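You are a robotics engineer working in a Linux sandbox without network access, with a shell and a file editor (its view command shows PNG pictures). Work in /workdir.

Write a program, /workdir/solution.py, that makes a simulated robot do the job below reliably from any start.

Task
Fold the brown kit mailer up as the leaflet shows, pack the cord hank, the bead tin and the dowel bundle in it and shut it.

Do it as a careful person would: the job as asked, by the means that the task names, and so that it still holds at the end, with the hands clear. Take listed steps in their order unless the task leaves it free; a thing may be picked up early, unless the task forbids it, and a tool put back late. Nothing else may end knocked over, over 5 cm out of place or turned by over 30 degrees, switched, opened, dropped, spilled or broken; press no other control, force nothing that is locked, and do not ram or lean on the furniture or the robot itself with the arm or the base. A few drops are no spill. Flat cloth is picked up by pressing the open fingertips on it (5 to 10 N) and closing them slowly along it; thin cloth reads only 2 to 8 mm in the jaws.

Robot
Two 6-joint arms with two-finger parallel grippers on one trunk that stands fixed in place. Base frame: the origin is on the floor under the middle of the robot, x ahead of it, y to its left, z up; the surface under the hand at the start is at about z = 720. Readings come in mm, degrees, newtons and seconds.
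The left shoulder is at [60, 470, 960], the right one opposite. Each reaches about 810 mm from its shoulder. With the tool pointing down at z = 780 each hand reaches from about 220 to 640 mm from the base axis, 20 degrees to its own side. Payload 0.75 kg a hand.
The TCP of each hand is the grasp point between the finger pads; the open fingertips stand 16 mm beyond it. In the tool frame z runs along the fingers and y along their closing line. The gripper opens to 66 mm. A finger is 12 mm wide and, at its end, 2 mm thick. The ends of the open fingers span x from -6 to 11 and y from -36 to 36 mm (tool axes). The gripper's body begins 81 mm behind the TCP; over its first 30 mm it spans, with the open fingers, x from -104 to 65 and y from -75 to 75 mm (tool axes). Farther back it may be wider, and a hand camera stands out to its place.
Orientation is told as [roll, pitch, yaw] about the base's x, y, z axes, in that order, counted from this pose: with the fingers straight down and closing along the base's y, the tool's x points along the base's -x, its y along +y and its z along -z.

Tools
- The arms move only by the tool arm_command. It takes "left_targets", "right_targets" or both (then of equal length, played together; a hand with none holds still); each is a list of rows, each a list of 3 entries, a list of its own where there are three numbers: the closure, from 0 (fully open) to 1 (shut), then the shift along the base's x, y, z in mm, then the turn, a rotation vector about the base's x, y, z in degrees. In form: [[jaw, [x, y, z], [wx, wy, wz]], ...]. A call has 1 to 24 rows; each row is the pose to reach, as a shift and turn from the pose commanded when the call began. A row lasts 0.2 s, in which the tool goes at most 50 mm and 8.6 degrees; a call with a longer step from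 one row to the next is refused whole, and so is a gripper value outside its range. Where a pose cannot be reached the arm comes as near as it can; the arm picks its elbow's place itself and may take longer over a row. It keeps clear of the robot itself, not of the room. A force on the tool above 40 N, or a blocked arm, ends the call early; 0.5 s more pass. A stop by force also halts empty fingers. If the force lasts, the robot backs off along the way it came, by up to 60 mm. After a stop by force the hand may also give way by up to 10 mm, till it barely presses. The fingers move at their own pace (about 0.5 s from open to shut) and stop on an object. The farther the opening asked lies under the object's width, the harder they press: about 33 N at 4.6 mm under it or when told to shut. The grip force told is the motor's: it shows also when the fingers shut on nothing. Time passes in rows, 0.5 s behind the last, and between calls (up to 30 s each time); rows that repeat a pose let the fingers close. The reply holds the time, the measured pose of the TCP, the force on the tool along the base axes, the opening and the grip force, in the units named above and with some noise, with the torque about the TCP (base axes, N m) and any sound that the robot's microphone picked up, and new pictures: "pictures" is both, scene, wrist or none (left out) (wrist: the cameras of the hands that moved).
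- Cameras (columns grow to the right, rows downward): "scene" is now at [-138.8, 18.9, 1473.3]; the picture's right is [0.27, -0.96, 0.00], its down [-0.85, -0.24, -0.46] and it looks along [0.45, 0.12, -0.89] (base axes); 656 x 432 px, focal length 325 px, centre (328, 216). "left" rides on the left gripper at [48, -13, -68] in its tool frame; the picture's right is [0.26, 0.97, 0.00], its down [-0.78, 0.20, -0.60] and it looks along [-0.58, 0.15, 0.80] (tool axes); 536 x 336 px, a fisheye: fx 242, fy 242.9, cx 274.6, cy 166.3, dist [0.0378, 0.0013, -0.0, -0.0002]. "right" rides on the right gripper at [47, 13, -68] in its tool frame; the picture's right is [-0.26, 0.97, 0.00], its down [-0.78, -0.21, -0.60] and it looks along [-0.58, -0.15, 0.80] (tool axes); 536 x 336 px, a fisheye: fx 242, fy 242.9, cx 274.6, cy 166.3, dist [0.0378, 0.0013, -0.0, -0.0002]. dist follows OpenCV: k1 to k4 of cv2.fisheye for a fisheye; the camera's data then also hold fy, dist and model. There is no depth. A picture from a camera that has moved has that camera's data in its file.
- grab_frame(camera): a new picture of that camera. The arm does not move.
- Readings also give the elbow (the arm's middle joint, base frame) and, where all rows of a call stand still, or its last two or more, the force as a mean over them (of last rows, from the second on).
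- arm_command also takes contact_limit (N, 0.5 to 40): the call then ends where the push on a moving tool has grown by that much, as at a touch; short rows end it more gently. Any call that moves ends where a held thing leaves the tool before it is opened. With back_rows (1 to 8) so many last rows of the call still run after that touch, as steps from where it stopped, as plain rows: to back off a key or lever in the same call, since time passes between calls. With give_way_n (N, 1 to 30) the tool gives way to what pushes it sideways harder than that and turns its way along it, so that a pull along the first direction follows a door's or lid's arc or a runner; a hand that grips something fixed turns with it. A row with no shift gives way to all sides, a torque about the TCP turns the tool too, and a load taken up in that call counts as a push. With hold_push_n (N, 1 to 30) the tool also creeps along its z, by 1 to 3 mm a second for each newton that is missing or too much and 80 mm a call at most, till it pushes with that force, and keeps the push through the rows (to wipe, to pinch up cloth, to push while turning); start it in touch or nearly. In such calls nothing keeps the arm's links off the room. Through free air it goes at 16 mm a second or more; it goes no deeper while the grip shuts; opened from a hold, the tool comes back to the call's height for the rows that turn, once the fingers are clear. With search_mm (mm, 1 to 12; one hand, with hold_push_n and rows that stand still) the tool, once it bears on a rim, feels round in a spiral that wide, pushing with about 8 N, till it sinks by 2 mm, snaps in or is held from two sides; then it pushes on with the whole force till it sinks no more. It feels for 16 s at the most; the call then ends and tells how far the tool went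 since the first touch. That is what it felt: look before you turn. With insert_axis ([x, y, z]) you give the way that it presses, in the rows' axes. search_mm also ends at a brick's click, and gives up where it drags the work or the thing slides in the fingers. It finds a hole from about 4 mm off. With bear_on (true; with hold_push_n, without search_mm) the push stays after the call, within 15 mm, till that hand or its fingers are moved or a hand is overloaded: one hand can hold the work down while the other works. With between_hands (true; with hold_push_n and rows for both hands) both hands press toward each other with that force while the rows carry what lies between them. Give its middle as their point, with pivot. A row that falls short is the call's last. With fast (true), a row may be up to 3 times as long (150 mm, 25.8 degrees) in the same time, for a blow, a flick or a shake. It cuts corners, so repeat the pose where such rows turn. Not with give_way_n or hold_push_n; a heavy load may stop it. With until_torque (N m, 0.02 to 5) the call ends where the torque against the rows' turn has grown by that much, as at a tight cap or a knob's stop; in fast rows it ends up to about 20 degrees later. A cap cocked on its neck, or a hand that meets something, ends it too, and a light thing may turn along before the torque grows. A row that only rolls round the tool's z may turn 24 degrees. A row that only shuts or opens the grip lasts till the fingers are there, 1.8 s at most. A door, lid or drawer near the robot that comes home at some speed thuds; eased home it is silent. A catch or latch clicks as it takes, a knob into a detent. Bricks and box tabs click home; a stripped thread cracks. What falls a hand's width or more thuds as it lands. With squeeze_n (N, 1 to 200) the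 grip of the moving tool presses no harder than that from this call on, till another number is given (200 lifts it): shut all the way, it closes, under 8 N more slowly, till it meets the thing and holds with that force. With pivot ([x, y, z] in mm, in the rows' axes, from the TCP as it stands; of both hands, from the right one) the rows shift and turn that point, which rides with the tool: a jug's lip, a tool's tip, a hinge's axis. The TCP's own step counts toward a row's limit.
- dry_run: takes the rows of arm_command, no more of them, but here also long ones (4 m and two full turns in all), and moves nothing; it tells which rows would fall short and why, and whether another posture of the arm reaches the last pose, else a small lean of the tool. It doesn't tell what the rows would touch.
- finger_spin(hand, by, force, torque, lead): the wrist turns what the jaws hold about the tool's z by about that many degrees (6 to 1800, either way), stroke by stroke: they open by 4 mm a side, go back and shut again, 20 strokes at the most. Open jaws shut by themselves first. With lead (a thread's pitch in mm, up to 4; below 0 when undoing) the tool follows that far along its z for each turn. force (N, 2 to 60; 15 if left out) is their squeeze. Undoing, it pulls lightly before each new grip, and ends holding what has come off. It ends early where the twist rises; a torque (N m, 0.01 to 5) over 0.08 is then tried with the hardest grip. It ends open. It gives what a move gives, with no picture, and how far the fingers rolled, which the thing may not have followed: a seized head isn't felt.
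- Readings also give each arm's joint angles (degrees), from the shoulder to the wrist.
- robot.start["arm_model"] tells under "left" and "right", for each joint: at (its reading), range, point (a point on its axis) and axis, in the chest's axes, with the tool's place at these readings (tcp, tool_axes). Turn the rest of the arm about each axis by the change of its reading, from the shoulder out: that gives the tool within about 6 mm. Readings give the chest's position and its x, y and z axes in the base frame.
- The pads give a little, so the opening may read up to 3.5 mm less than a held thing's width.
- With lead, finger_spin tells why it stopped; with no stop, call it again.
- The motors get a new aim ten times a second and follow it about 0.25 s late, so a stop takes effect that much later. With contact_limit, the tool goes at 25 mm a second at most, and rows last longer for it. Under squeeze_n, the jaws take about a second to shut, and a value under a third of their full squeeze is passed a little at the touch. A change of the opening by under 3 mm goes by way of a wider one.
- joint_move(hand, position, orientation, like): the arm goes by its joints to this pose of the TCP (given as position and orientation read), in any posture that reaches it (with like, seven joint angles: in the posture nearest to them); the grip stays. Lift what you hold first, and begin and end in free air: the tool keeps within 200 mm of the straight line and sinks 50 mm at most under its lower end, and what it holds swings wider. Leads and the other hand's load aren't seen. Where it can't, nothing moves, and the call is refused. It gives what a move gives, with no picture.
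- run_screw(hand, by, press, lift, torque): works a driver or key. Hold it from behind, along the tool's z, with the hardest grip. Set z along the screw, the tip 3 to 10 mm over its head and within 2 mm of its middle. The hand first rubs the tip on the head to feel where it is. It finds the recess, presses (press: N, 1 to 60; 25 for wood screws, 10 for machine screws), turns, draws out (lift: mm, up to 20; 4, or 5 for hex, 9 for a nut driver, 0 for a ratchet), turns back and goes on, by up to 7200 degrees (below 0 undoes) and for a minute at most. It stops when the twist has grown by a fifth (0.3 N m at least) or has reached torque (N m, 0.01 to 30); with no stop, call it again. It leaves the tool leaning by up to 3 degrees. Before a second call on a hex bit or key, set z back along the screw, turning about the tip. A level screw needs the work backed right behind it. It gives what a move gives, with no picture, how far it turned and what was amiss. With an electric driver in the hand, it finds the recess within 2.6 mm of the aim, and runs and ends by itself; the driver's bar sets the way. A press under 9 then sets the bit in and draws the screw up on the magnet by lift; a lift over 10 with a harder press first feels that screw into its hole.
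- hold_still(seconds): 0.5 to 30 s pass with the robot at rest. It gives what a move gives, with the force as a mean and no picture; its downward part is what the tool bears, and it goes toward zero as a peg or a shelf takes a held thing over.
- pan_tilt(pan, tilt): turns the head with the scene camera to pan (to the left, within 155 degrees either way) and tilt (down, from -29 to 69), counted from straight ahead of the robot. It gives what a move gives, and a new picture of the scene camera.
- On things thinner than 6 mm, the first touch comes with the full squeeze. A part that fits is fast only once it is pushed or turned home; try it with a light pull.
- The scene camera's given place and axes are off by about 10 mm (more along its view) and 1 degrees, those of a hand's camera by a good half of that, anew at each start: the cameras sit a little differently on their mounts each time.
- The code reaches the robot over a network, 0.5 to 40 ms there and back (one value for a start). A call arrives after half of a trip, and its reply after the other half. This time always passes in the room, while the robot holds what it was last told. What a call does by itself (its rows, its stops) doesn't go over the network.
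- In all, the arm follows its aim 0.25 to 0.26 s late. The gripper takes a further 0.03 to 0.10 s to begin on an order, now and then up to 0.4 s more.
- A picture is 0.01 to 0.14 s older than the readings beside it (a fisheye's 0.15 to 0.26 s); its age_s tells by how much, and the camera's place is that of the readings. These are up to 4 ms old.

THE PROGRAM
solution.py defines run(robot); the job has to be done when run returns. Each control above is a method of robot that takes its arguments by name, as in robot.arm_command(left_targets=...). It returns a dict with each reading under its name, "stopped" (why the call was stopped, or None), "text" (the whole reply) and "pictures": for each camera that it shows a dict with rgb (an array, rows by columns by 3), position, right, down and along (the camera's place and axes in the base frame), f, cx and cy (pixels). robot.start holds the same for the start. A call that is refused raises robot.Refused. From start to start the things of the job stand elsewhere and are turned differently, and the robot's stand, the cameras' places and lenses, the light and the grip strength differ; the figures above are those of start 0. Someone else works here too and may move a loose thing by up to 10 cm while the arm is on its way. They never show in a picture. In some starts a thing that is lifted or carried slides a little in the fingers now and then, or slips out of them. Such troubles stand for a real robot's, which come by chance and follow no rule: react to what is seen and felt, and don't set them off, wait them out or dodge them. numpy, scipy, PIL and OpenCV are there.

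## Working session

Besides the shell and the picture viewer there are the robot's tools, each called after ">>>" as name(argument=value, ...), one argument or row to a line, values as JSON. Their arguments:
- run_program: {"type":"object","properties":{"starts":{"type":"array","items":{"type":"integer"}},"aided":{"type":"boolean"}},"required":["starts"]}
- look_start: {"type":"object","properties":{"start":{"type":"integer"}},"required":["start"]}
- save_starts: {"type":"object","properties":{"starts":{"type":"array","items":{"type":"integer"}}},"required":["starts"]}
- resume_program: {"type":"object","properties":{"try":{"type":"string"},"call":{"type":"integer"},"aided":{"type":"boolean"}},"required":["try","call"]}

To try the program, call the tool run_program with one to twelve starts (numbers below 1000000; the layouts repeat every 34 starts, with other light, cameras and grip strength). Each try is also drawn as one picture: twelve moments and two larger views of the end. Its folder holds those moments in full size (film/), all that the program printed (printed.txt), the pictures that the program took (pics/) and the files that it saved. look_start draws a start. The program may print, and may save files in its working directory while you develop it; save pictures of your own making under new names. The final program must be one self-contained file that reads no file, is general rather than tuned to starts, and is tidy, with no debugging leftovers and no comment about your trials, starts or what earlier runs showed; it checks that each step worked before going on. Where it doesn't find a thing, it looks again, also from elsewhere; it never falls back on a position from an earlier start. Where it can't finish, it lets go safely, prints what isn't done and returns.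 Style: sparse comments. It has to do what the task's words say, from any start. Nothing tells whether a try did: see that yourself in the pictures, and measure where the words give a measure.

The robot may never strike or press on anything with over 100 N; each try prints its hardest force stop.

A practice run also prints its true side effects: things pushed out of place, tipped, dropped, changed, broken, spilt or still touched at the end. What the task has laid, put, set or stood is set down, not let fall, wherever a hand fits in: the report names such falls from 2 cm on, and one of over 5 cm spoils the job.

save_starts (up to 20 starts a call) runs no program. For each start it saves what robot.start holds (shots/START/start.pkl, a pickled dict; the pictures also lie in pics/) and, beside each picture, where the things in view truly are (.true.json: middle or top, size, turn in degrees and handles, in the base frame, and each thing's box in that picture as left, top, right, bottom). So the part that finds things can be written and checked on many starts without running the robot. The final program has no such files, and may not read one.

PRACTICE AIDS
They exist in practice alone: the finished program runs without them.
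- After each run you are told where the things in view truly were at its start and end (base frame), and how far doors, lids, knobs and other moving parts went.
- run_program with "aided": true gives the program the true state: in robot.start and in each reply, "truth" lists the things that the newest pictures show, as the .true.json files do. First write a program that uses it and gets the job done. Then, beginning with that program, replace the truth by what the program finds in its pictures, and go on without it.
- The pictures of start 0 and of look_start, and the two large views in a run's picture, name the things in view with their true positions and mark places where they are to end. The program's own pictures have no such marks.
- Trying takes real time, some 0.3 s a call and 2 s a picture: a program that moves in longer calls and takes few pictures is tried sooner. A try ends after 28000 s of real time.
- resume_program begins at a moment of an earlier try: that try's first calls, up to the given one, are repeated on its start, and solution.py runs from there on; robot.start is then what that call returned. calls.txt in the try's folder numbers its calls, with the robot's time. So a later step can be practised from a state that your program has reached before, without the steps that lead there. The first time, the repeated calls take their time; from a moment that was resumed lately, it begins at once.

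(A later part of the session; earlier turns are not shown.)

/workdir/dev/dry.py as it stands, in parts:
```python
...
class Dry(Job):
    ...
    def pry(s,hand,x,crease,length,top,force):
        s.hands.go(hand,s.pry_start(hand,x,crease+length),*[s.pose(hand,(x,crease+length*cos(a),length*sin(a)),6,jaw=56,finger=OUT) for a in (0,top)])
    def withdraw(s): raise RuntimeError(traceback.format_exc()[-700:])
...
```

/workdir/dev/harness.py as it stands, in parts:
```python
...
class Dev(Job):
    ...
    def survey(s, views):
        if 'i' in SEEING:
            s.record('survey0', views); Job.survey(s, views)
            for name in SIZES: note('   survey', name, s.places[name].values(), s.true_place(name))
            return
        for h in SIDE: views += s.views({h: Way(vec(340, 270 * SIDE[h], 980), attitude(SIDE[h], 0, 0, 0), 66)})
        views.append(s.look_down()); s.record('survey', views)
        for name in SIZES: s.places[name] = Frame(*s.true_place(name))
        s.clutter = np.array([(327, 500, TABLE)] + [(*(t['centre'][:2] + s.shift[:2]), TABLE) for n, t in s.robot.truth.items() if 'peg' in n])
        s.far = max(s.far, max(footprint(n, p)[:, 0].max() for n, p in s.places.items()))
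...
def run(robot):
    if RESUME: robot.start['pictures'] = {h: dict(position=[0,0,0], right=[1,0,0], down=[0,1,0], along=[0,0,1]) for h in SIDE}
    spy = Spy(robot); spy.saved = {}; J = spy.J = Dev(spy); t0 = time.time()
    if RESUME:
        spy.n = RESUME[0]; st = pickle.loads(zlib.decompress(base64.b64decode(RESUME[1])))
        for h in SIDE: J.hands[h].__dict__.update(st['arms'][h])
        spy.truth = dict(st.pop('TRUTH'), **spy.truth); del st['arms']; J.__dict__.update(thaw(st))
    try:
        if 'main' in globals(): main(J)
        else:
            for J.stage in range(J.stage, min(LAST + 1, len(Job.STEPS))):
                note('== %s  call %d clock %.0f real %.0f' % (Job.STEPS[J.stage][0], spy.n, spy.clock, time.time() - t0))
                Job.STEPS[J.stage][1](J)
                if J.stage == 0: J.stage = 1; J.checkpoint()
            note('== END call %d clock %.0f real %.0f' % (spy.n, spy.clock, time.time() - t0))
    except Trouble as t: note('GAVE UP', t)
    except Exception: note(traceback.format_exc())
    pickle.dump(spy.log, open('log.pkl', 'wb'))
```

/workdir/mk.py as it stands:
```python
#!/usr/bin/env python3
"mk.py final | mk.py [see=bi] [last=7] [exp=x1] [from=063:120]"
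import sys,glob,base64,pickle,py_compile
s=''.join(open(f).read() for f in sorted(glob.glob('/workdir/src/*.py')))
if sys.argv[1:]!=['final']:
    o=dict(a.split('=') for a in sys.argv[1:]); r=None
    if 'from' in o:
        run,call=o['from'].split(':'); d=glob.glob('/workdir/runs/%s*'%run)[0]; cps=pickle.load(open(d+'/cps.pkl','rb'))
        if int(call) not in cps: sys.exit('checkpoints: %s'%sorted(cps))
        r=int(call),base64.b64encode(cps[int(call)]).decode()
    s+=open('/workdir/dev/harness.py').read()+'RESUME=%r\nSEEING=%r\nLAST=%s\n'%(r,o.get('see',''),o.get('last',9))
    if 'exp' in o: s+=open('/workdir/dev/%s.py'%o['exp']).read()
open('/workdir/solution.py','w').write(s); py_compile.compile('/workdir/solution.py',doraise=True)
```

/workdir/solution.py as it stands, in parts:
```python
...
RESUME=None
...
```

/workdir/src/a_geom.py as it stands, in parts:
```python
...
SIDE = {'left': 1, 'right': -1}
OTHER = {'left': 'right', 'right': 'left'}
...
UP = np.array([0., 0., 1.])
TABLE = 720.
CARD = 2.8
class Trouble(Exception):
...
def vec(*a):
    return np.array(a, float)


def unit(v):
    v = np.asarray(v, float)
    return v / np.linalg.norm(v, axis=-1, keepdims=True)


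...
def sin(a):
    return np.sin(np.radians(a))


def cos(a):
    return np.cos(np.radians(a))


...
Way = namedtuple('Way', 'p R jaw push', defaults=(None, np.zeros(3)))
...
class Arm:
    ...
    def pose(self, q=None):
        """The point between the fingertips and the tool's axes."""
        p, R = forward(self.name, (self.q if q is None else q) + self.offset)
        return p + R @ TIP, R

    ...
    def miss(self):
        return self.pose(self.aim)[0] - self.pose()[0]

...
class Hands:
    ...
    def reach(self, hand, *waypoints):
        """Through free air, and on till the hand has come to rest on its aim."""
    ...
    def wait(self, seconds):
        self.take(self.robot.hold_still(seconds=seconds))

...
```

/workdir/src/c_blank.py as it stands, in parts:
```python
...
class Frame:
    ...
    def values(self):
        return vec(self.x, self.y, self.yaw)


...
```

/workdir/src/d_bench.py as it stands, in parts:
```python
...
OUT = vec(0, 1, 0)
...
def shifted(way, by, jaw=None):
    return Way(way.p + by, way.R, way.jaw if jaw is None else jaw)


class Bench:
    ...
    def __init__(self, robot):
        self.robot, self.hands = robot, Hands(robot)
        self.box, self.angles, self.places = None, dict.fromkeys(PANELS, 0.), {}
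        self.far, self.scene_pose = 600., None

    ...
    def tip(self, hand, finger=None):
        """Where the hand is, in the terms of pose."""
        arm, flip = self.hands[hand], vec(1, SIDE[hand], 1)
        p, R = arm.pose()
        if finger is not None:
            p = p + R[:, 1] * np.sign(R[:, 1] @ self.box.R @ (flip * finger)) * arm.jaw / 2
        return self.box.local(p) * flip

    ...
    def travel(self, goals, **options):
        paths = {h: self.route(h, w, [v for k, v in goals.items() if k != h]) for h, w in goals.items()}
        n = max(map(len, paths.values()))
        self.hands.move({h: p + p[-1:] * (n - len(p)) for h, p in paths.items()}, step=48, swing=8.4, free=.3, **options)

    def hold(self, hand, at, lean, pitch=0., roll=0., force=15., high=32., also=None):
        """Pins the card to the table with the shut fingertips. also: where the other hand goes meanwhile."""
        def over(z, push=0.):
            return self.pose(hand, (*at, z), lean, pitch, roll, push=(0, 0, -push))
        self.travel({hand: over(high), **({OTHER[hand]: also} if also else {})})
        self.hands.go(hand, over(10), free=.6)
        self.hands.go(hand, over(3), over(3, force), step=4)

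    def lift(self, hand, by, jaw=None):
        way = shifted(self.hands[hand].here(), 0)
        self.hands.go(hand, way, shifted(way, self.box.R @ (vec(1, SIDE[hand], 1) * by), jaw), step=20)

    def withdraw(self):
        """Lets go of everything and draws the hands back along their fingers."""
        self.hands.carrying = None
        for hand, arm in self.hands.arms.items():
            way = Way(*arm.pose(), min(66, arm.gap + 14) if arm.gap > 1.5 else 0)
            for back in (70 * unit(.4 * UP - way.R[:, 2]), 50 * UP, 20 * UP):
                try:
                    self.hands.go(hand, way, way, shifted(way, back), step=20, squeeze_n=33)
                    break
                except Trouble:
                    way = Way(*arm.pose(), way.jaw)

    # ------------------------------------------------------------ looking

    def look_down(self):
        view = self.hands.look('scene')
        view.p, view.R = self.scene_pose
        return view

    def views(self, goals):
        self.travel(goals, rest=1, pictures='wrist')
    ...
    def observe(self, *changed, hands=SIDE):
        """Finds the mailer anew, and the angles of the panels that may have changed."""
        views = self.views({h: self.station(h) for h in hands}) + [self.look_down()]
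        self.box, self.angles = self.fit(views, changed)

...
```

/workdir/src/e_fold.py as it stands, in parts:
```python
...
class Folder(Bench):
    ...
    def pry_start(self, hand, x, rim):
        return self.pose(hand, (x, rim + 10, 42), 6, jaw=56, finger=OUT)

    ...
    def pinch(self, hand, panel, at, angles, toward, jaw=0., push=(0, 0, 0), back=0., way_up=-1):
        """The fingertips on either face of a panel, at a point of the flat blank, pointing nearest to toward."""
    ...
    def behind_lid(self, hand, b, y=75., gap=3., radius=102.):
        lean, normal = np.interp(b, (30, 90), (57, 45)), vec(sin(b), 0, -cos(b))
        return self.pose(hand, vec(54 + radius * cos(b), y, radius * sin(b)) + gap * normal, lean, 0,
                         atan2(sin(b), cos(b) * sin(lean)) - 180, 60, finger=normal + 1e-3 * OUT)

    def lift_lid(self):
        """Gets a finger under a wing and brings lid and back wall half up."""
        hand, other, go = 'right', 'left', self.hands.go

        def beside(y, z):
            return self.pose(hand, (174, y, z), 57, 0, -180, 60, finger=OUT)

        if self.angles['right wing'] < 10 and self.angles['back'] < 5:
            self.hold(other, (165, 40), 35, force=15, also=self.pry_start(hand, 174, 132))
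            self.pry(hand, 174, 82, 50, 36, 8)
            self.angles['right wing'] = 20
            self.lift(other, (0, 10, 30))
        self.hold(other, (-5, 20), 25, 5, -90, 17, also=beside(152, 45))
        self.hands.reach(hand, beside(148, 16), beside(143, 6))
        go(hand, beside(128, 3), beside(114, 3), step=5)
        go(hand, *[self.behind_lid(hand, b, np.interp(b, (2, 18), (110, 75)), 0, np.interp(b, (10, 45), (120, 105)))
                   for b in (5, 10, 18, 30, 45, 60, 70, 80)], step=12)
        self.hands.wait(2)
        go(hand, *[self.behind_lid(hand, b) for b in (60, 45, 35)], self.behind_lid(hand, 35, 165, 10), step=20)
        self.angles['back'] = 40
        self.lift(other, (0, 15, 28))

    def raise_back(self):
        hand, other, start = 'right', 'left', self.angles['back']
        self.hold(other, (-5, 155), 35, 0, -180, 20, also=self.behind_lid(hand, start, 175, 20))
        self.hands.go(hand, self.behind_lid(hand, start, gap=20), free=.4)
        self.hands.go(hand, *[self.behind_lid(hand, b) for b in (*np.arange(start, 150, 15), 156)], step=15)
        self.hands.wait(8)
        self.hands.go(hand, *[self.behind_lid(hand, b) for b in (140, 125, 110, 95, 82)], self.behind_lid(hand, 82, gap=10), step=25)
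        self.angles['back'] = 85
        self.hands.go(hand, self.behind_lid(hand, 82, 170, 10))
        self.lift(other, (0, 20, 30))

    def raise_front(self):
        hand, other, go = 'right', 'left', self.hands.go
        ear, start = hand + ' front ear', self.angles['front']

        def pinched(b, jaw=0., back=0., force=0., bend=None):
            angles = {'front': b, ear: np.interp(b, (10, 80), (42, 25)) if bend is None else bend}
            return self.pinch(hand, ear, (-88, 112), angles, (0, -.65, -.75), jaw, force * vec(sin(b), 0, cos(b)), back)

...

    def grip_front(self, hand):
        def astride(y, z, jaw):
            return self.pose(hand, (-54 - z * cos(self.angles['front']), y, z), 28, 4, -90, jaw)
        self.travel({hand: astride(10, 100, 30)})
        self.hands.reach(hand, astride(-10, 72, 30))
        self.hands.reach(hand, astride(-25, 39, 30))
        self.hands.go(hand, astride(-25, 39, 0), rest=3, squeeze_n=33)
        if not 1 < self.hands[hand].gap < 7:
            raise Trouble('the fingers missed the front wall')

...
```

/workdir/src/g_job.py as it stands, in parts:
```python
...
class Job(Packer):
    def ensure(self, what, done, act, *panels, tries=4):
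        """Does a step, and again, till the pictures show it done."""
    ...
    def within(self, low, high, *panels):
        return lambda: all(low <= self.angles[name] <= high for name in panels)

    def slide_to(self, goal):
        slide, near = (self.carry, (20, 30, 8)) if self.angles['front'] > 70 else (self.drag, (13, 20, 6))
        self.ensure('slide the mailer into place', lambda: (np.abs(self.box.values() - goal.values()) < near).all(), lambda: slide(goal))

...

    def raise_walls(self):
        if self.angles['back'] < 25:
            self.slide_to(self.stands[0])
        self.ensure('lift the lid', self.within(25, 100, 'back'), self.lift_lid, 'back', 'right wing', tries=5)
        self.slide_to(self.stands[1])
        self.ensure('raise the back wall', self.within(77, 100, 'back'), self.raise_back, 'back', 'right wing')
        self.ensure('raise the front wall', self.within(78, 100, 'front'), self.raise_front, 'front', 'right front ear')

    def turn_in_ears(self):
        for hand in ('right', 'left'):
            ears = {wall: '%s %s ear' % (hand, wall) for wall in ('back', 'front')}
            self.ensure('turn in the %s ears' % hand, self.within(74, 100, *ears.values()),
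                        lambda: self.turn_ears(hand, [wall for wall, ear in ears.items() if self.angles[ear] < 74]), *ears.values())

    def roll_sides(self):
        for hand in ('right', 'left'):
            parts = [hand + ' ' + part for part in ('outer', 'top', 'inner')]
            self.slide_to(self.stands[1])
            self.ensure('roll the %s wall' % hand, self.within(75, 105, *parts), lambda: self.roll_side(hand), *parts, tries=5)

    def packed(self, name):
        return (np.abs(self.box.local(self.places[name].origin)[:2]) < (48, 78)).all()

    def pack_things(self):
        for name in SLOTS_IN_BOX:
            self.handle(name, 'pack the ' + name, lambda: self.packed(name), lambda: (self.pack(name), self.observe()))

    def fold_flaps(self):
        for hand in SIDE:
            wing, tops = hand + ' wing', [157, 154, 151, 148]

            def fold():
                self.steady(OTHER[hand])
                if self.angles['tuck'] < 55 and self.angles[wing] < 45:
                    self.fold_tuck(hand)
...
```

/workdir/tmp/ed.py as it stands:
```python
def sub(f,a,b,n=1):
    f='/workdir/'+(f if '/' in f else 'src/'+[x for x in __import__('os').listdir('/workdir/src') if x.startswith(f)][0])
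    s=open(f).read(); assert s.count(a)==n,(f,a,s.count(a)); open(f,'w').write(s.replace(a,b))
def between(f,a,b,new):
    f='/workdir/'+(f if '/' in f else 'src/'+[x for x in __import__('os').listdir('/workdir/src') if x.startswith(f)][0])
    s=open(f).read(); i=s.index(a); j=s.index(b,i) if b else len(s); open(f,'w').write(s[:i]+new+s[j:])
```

```bash
cd /workdir; cat > tmp/e1.py <<'EOF'
exec(open('/workdir/tmp/ed.py').read())
# bench: pin tracking, ordered withdraw
sub('d', "self.far, self.scene_pose = 600., None", "self.far, self.scene_pose, self.pin = 600., None, None")
sub('d', """        self.hands.go(hand, over(3), over(3, force), step=4)
""", """        self.hands.go(hand, over(3), over(3, force), step=4)
        self.pin = hand, self.hands[hand].pose()[0]

    def follow(self):
        \"\"\"The pinning fingertips stick to the card, so they tell how far it has slid.\"\"\"
        hand, was = self.pin
        self.pin = hand, self.hands[hand].pose()[0]
        self.box = Frame(*(self.box.origin + self.pin[1] - was)[:2], self.box.yaw)

    def unpin(self, by=(0, 20, 30)):
        (hand, _), self.pin = self.pin, None
        self.lift(hand, by)
""")
between('d', "    def withdraw(self):", "    # ------------------------------------------------------------ looking", '''    def withdraw(self):
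        """Lets go of everything and draws the hands back along their fingers, the pinning hand last."""
        order = sorted(SIDE, key=lambda hand: bool(self.pin) and self.pin[0] == hand)
        self.hands.carrying = self.pin = None
        for hand in order:
            arm = self.hands[hand]
            way = Way(*arm.pose(), min(66, arm.gap + 22) if arm.gap > 1.5 else 0)
            for back in (70 * unit(.4 * UP - way.R[:, 2]), 50 * UP + 20 * self.box.R[:, 0], 20 * UP):
                try:
                    self.hands.go(hand, way, way, shifted(way, back), step=20, squeeze_n=33)
                    break
                except Trouble:
                    way = Way(*arm.pose(), way.jaw)

''')
between('e', "    def lift_lid(self):", "    def grip_front(self, hand):", '''    def lift_lid(self):
        """Gets a finger under a wing and brings lid and back wall half up."""
        hand, other, go = 'right', 'left', self.hands.go

        def beside(y, z):
            return self.pose(hand, (174, y, z), 57, 0, -180, 60, finger=OUT)

        if self.angles['right wing'] < 10 and self.angles['back'] < 5:
            self.hold(other, (165, 40), 35, force=16, also=self.pry_start(hand, 174, 132))
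            self.pry(hand, 174, 82, 50, 36, 9.5)
            self.angles['right wing'] = 18
            self.unpin((0, 10, 30))
        self.hold(other, (-5, 20), 25, 5, -90, 17, also=beside(152, 45))
        self.hands.reach(hand, beside(148, 16), beside(143, 6))
        go(hand, beside(128, 3), beside(114, 3), step=5)
        go(hand, *[self.behind_lid(hand, b, np.interp(b, (2, 18), (110, 75)), 0, np.interp(b, (10, 45), (120, 105)))
                   for b in (5, 10, 18, 30, 45, 60, 70, 80)], step=12)
        self.hands.wait(2)
        go(hand, *[self.behind_lid(hand, b) for b in (60, 45, 35)], self.behind_lid(hand, 35, 165, 10), step=20)
        self.angles.update(back=34, lid=8)
        self.unpin((0, 15, 28))

    def raise_back(self):
        hand, other, start, go = 'right', 'left', self.angles['back'], self.hands.go
        wing = self.angles['right wing']

        def pinched(bend, jaw=0., back=0.):
            return self.pinch(hand, 'right wing', (168, 104), dict(self.angles, **{'right wing': bend}), (0, -.85, -.5), jaw, back=back, way_up=1)

        self.hold(other, (-5, 155), 35, 0, -180, 20, also=self.behind_lid(hand, start, 175, 20))
        go(hand, self.behind_lid(hand, start, gap=20), free=.4)
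        go(hand, *[self.behind_lid(hand, b) for b in (*np.arange(start, 145, 15), 154)], step=15)
        self.hands.wait(8)
        go(hand, *[self.behind_lid(hand, b) for b in (140, 125, 110, 95, 82)], self.behind_lid(hand, 82, gap=10), step=25)
        self.angles['back'] = 83
        self.follow()
        if wing > 10:
            # Left bent, the wing would stand in the side wall's way.
            go(hand, pinched(wing, 50), free=.4)
            go(hand, pinched(wing), pinched(wing), pinched(-wing), rest=5, squeeze_n=33)
            go(hand, pinched(0), pinched(0, 40), pinched(0, 40), pinched(0, 40, 70))
            self.angles['right wing'] = 3
        else:
            go(hand, self.behind_lid(hand, 82, 170, 10))
        self.unpin()

    def lift_front(self):
        """Gets a finger under a front ear and brings the front wall half up by it."""
        hand, other, go = 'right', 'left', self.hands.go
        ear = hand + ' front ear'

        def pinched(b, jaw=0., back=0., force=0., bend=None):
            angles = {'front': b, ear: np.interp(b, (10, 80), (42, 30)) if bend is None else bend}
            return self.pinch(hand, ear, (-88, 112), angles, (0, -.65, -.75), jaw, force * vec(sin(b), 0, cos(b)), back)

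        def beside(y, z, lean=56., jaw=56.):
            return self.pose(hand, (-88, y, z), lean, 0, 0, jaw, finger=OUT)

        flat = self.angles[ear] < 10 and self.angles['front'] < 8
        self.hold(other, (-22, 20), 40, 5, -180, 17, also=self.pry_start(hand, -77, 139) if flat else beside(160, 45))
        if flat:
            self.pry(hand, -77, 90, 49, 45, 7)
            self.follow()
        self.hands.reach(hand, beside(155, 35), beside(152, 10), beside(146, 4))
        go(hand, beside(120, 4), beside(118, 5, 48, 30), pinched(0, 30), pinched(0), step=8, rest=3, squeeze_n=25)
        if self.hands[hand].gap < 1:
            raise Trouble('the fingers missed the front ear')
        go(hand, *[pinched(b, force=4 * min(1, b / 15)) for b in (8, 15, 22, 35, 50, 65, 80, 95)], step=10)
        self.hands.wait(3)
        go(hand, pinched(70), pinched(45, bend=20), pinched(45, 30, bend=20), pinched(45, 30, 45, bend=20), step=20)
        self.angles.update({'front': 38, ear: 20})
        self.unpin((0, 15, 28))

    def raise_front(self):
        hand, other, start = 'right', 'left', self.angles['front']

        def pushed(b, force=4., gap=3.):
            at = vec(-54 - 46 * cos(b) - gap * sin(b), -40, CARD / 2 + 46 * sin(b) - gap * cos(b))
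            return self.pose(hand, at, 22, np.interp(b, (70, 130), (4, 14)), -90, push=force * vec(sin(b), 0, cos(b)))

        entry = self.pose(hand, (-54 - 57 * cos(start) - 16, -40, max(10, 38 * sin(start) - 8)), 22, 4, -90)
        self.hold(other, (12, 120), 40, 5, -180, 18, also=shifted(entry, 50 * UP))
        self.hands.reach(hand, entry)
        self.hands.go(hand, *map(pushed, (*np.arange(start + 12, 140, 15), 149)), step=12)
        self.hands.wait(8)
        self.hands.go(hand, *[pushed(b, 0) for b in (135, 120, 105, 90, 75)], step=25)
        self.angles['front'] = 84
        self.lift(hand, (-5, 0, 45))
        self.unpin()

    def pin_base(self, hand, also):
        self.hold(hand, (0, 34), 15, 10, 180, 18, 90, also)

    def turn_ears(self, hand, walls):
        """The finger pushes low and far out; higher up it would bend the wall and jam the ear on the table."""
        for wall in walls:
            s, pitch, name = (1, 12) if wall == 'back' else (-1, 0), None, '%s %s ear' % (hand, wall)
            s, pitch = s

            def pushed(e, force=1.5):
                r, z = np.interp(e, (30, 110), (41, 35)), np.interp(e, (0, 90), (15, 23))
                at = s * (54 - r * sin(e) + 3 * cos(e)), 90 + r * cos(e) + 3 * sin(e), z
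                return self.pose(hand, at, 50, pitch, -180, push=force * vec(-s * cos(e), -sin(e), 0))

            def beside(x, y, z):
                return self.pose(hand, (s * x, y, z), 50, pitch, -180)

            if wall == walls[0]:
                self.pin_base(OTHER[hand], beside(82, 175, 40))
            start = min(self.angles[name], 0)
            self.hands.reach(hand, beside(82, 175, 40), pushed(start - 30, 0))
            self.hands.go(hand, *map(pushed, (start, 18, 36, 54, 72)), step=12)
            if np.linalg.norm(self.hands[hand].miss()) > 16:
                raise Trouble('the %s is stuck' % name)
            self.hands.go(hand, *map(pushed, (90, 110, 128, 143)), step=15)
            self.hands.wait(3)
            self.hands.go(hand, *[pushed(e, 0) for e in (120, 95, 70)], beside(15, 170, 45), step=25)
            self.angles[name] = 84
            self.follow()
        self.unpin((0, 10, 85))

    def pry_side(self, hand):
        self.pin_base(OTHER[hand], self.pry_start(hand, 0, 213))
        self.pry(hand, 0, 155, 58, 62, 9.5)
        self.angles[hand + ' inner'] = 20
        self.unpin((0, 10, 85))

    def crease_side(self, hand):
        """Stands the side wall up and presses its two upper creases over the ears."""
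        go = self.hands.go

        def finger(y, z, lean=62., inward=0., down=0.):
            return self.pose(hand, (0, y, z), lean, jaw=60, push=(0, -inward, -down), finger=OUT)

        def under(b):
            return finger(93.2 + 75 * cos(b), CARD / 2 + 75 * sin(b), np.interp(b, (25, 85), (56, 62)), 2 * sin(b), -2 * cos(b))

        self.pin_base(OTHER[hand], finger(232, 45, 56))
        self.hands.reach(hand, finger(228, 14, 56), finger(222, 5, 56))
        go(hand, finger(200, 4, 56), finger(178, 5, 56), step=8, squeeze_n=35)
        self.follow()
        go(hand, *map(under, (10, 25, 40, 55, 70, 85, 95)), step=12)
        self.follow()
        for force in (2, 3.5, 5):
            if self.tip(hand, OUT)[1] > 85:
                go(hand, finger(83, 75, 62, force), step=3)
        for y, z, down in ((82, 68, 3), (81, 63, 10), (81, 59, 18), (81, 58, 21)):
            self.follow()
            go(hand, finger(y, z, 62, 2.5, down), step=3)
        self.hands.wait(2)
        go(hand, finger(82, 60, 62, 1, 2), finger(84, 68), finger(110, 80), finger(150, 90), step=20)
        self.angles.update({hand + ' outer': 47, hand + ' top': 46, hand + ' inner': 36})
        self.unpin((0, 10, 85))

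    def roll_over(self, hand):
        """Rolls the inner wall over the ears and draws its tabs down into their slots."""
        go, arm = self.hands.go, self.hands[hand]

        def astride(y, z, jaw, lean, pitch, inward=0., down=0.):
            return self.pose(hand, (-4, y, z), lean, pitch, 0, jaw, (0, -inward, -down), OUT)

        def upright(b):
            return astride(93.2 + 46 * cos(b) + 1.4 * sin(b), 1.4 + 46 * sin(b), 60, 45, 0, 2.5 * sin(b), -2.5 * cos(b))

        def gripped(z, jaw=0., down=0.):
            return self.pose(hand, (-4, 90.3, z), 2, 22, 0, jaw, (0, 0, -down))

        self.pin_base(OTHER[hand], astride(175, 50, 60, 45, 0))
        self.hands.reach(hand, astride(160, 36, 60, 45, 0), astride(140, 28, 60, 45, 0))
        go(hand, *map(upright, (50, 65, 80, 89)), step=10)
        self.follow()
        go(hand, astride(96, 47, 46, 22, 0, 2), astride(96, 40, 40, 15, 14, 2), astride(96, 32, 36, 13, 22, 2, 1),
           astride(96, 34, 22, 7, 22, 1.5), astride(95, 42, 12, 3, 22, 1), step=8, swing=5, squeeze_n=35)
        self.follow()
        self.hands.heard = ''
        go(hand, gripped(45, 10), gripped(45), rest=5, squeeze_n=20)
        for force in (12, 18, 22, 24, 26, 26, 26):
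            z = self.tip(hand)[2]
            if 'click' in self.hands.heard or z < 22:
                break
            go(hand, gripped(z - 1, 0, force), step=3, rest=2)
        self.angles.update({hand + ' outer': 90, hand + ' top': 82, hand + ' inner': 98})
        way = Way(*arm.pose(), 0)
        go(hand, way, way._replace(jaw=34), rest=1)
        go(hand, gripped(85, 34))
        self.unpin((0, 10, 85))

    def roll_side(self, hand):
        outer, bend = self.angles[hand + ' outer'], self.angles[hand + ' top'] + self.angles[hand + ' inner']
        (self.roll_over if outer > 25 and bend > 50 else self.crease_side if outer + bend > 12 else self.pry_side)(hand)

    def seat_side(self, hand):
        def above(z, down=0.):
            return self.pose(hand, (0, 87, z), 8, 22, push=(0, 0, -down))
        self.travel({hand: above(95)})
        self.hands.reach(hand, above(72))
        self.hands.go(hand, above(63, 8), above(63, 15), above(63, 21), step=3, rest=4)
        self.hands.go(hand, above(62), above(90))

''')
sub('e', """            s, pitch, name = (1, 12) if wall == 'back' else (-1, 0), None, '%s %s ear' % (hand, wall)
            s, pitch = s
""", """            (s, pitch), name = (1, 12) if wall == 'back' else (-1, 0), '%s %s ear' % (hand, wall)
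""")
between('g', "    def raise_walls(self):", "    def packed(self, name):", '''    def raise_walls(self):
        if self.angles['back'] < 25:
            self.slide_to(self.stands[0])
        self.ensure('lift the lid', self.within(25, 100, 'back'), self.lift_lid, 'back', 'lid', 'right wing', tries=7)
        self.slide_to(self.stands[1])
        self.ensure('raise the back wall', self.within(75, 100, 'back'), self.raise_back, 'back', 'lid', 'right wing')
        self.slide_to(self.stands[1])
        self.ensure('lift the front wall', self.within(24, 100, 'front'), self.lift_front, 'front', 'right front ear', tries=7)
        self.ensure('raise the front wall', self.within(76, 100, 'front'), self.raise_front, 'front', 'right front ear', 'left front ear')

    def turn_in_ears(self):
        for hand in ('right', 'left'):
            ears = {wall: '%s %s ear' % (hand, wall) for wall in ('back', 'front')}

            def turn_in():
                self.slide_to(self.stands[1])
                self.turn_ears(hand, [wall for wall, ear in ears.items() if self.angles[ear] < 74])

            self.ensure('turn in the %s ears' % hand, self.within(74, 100, *ears.values()), turn_in, *ears, *ears.values())

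    def roll_sides(self):
        for hand in ('right', 'left'):
            parts = [hand + ' ' + part for part in ('outer', 'top', 'inner')]

            def roll():
                self.slide_to(self.stands[1])
                self.roll_side(hand)

            self.ensure('roll the %s wall' % hand, lambda: self.angles[parts[0]] > 80 and sum(map(self.angles.get, parts)) > 255,
                        roll, *parts, tries=10)
            self.seat_side(hand)
            self.observe(*parts)

''')
EOF
python3 tmp/e1.py; cat dev/dry.py; sed -n 1,101p dev/model.py | head -5
```

```text
# offline pass over layouts: ideal arms, no contact; reports reach problems and clearances
import sys,pickle,glob,json,time,traceback
exec(''.join(open(f).read() for f in sorted(glob.glob('/workdir/src/*.py'))))
np.set_printoptions(precision=1,suppress=True,linewidth=200)
class Fake:
    Refused=KeyError
    def __init__(s,st): s.start=st; s.r=dict(st); s.clock=0; s.n=0; s.out=[]; s.stuck={}
    def arm_command(s,**kw):
        J=s.J; f=sys._getframe(1); names=[]
        while f: names.append(f.f_code.co_name); loc=f.f_locals if f.f_code.co_name in('take','put') else locals().get('loc'); f=f.f_back
        for h in SIDE:
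            a=J.hands[h]; p,R=forward(h,a.aim); s.r[h+'_position']=p; s.r[h+'_orientation']=Rotation.from_matrix(R@DOWN).as_euler('xyz',degrees=True)
            if h+'_targets' in kw:
                g=66*(1-kw[h+'_targets'][-1][0]); n=len(kw[h+'_targets'])
                if g<.5: g=SIZES[loc['name']][1] if loc else 8.4 if 'roll_side' in names else 2.8
                s.r[h+'_finger_gap']=g
        s.clock+=.5+.2*n; s.n+=1; who=[x for x in names if x not in('send','move','go','reach','lift','travel','views','hold')][0]
        P=[hand_points(J.hands[h].here()) for h in SIDE]; d=cKDTree(P[0]).query(P[1],distance_upper_bound=40)[0].min()
        if d<18: s.out.append('%s hands %.0f'%(who,d))
        for h,p in zip(SIDE,P):
            d=np.hypot(np.maximum(p[:,0]-168,0),np.maximum(p[:,2]-880,0)).min()
            if d<8: s.out.append('%s %s deck %.0f'%(who,h,d))
        return dict(s.r,stopped=None,text='',pictures={h:None for h in SIDE})
    def hold_still(s,seconds): s.clock+=seconds; return dict(s.r,stopped=None,text='')
class Dry(Job):
    def views(s,goals): s.travel(goals); return []
    def look_down(s): return None
    def fit(s,views,changed): return s.box,s.angles
    def locate(s,name,views): pass
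    def route(s,hand,goal,others):
        path=Job.route(s,hand,goal,others); ob=s.obstacles(hand,*others); load=SIZES.get(s.hands.carrying) if s.hands[hand].jaw<1 else None
        r=[s.room([w],ob,15,load) for w in [s.hands[hand].here()]+path]
        if min(r)<min(7,r[0]-1.5,r[-1]-1.5): s.robot.out.append('route %s %s %.0f (%.0f %.0f)'%(sys._getframe(3).f_code.co_name,hand,min(r),r[0],r[-1]))
        return path
    def pry(s,hand,x,crease,length,top,force):
        s.hands.go(hand,s.pry_start(hand,x,crease+length),*[s.pose(hand,(x,crease+length*cos(a),length*sin(a)),6,jaw=56,finger=OUT) for a in (0,top)])
    def withdraw(s): raise RuntimeError(traceback.format_exc()[-700:])
    def park(s,name,busy):
        was=s.places[name].values(); Job.park(s,name,busy); s.robot.out.append('park %s %s>%s'%(name[:4],np.int32(was),np.int32(s.places[name].values())))
    def put(s,hand,name,way,above):
        Job.put(s,hand,name,way,above)
        if VERB: print('   put',name,s.box.local(way.p),s.box.R.T@way.R[:,2],s.box.R.T@way.R[:,0])
VERB='-v' in sys.argv
for k in [int(a) for a in sys.argv[1:] if a.isdigit()] or range(34):
    st=pickle.load(open(f'/workdir/shots/{k}/start.pkl','rb')); T={}
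    for f in glob.glob(f'/workdir/shots/{k}/pics/*.true.json'):
        d=json.load(open(f))
        for t in (d if isinstance(d,list) else d.get('things',d)): T[t['name']]=t
    r=Fake(st); J=r.J=Dry(r); m=T['brown kit mailer']; J.box=Frame(*m['centre'][:2],m['yaw']+90); t0=time.time()
    J.places={n:Frame(*T[n]['centre'][:2],T[n]['yaw']) for n in SIZES}
    J.clutter=np.array([(327,600,TABLE)]+[(*t['centre'][:2],TABLE) for n,t in T.items() if 'peg' in n])
    J.far=max(580,J.box(np.c_[OUTLINE,OUTLINE[:,0]*0])[:,0].max(),max(footprint(n,p)[:,0].max() for n,p in J.places.items()))
    J.calibrate=lambda:[]; J.survey=lambda v:None
    try:
        J.hands.move({h:[Way(vec(330,330*SIDE[h],950),DOWN,66)] for h in SIDE})
        for what,step in Job.STEPS: step(J)
    except Exception as e: r.out.append('FAIL %s: %s'%(what,e if isinstance(e,(RuntimeError,Trouble)) else traceback.format_exc()[-600:]))
    print(k,'%d calls %.0f s cpu %.0f:'%(r.n,r.clock,time.time()-t0),'; '.join(dict.fromkeys(r.out)),flush=True)
import glob, pickle
exec(''.join(open(f).read() for f in sorted(glob.glob('/workdir/src/*.py'))))
from scipy.spatial import cKDTree, ConvexHull
np.set_printoptions(precision=1, suppress=True, linewidth=200)
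def note(*a): print(*a)
```

```bash
cd /workdir; cat > tmp/e2.py <<'EOF'
exec(open('/workdir/tmp/ed.py').read())
s=open('/workdir/mk.py').read()
i=s.index("    if 'from' in o:"); j=s.index("    s+=open('/workdir/dev/harness.py')")
s=s[:i]+'''    for one in o['from'].split(',') if 'from' in o else []:
        run,call=one.split(':'); d=sorted(glob.glob('/workdir/runs/%s*'%run),key=len)[0]; cps=pickle.load(open(d+'/cps.pkl','rb'))
        if int(call) not in cps: sys.exit('checkpoints: %s'%sorted(cps))
        r=(r or [])+[(int(call),base64.b64encode(cps[int(call)]).decode())]
'''+s[j:]
open('/workdir/mk.py','w').write(s)
sub('dev/harness.py', "        spy.n = RESUME[0]; st = pickle.loads(zlib.decompress(base64.b64decode(RESUME[1])))\n",
 "        spy.n, st = min([(n, pickle.loads(zlib.decompress(base64.b64decode(b)))) for n, b in RESUME], key=lambda c: sum(np.abs(c[1]['arms'][h]['q'] - J.hands[h].q).sum() for h in SIDE))\n")
sub('dev/harness.py', "s.clutter = np.array([(327, 500, TABLE)] +", "s.clutter = np.array([(327, 500, TABLE), (327, 267, TABLE)] +")
sub('dev/dry.py', "8.4 if 'roll_side' in names", "8.4 if 'roll_over' in names")
EOF
python3 tmp/e2.py; (python3 dev/dry.py 0 3 7 15 > tmp/d1.txt &  python3 dev/dry.py 23 30 11 19 > tmp/d2.txt; wait); cat tmp/d1.txt tmp/d2.txt
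```

```text
0 292 calls 671 s cpu 8: park cord [363 245 143]>[360 300   0]; roll_over hands 9; roll_over hands 10; unpin hands 15; put hands 16
3 293 calls 673 s cpu 8: park dowe [ 378 -204 -136]>[ 380 -250    0]; roll_over hands 9; roll_over hands 10; unpin hands 15; put hands 16
7 303 calls 686 s cpu 9: park dowe [ 448 -257   89]>[ 450 -290    0]; park cord [456 221 -76]>[460 260   0]; roll_over hands 9; roll_over hands 10; unpin hands 15; put hands 16
15 306 calls 707 s cpu 8: park cord [ 404  172 -134]>[400 260   0]; park bead [480  22  38]>[510 190   0]; roll_over hands 9; roll_over hands 10; unpin hands 15; put hands 16
23 296 calls 693 s cpu 8: park dowe [ 438 -190  140]>[ 440 -250    0]; roll_over hands 9; roll_over hands 10; unpin hands 15; put hands 16
30 294 calls 691 s cpu 8: park dowe [ 479 -193  166]>[ 510 -230   90]; roll_over hands 9; roll_over hands 10; unpin hands 15; put hands 16
11 295 calls 685 s cpu 8: park dowe [ 408 -199  103]>[ 410 -250    0]; roll_over hands 9; roll_over hands 10; unpin hands 15; put hands 16
19 293 calls 678 s cpu 8: park dowe [ 344 -212   89]>[ 340 -250    0]; roll_over hands 9; roll_over hands 10; unpin hands 15; put hands 16
```

```bash
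cd /workdir; sed -i 's/self.hold(hand, (0, 34), 15, 10, 180, 18, 90, also)/self.hold(hand, (0, 38), 15, 10, 180, 18, 90, also)/' src/e_fold.py; ./mk.py
```

```text
(no output)
```

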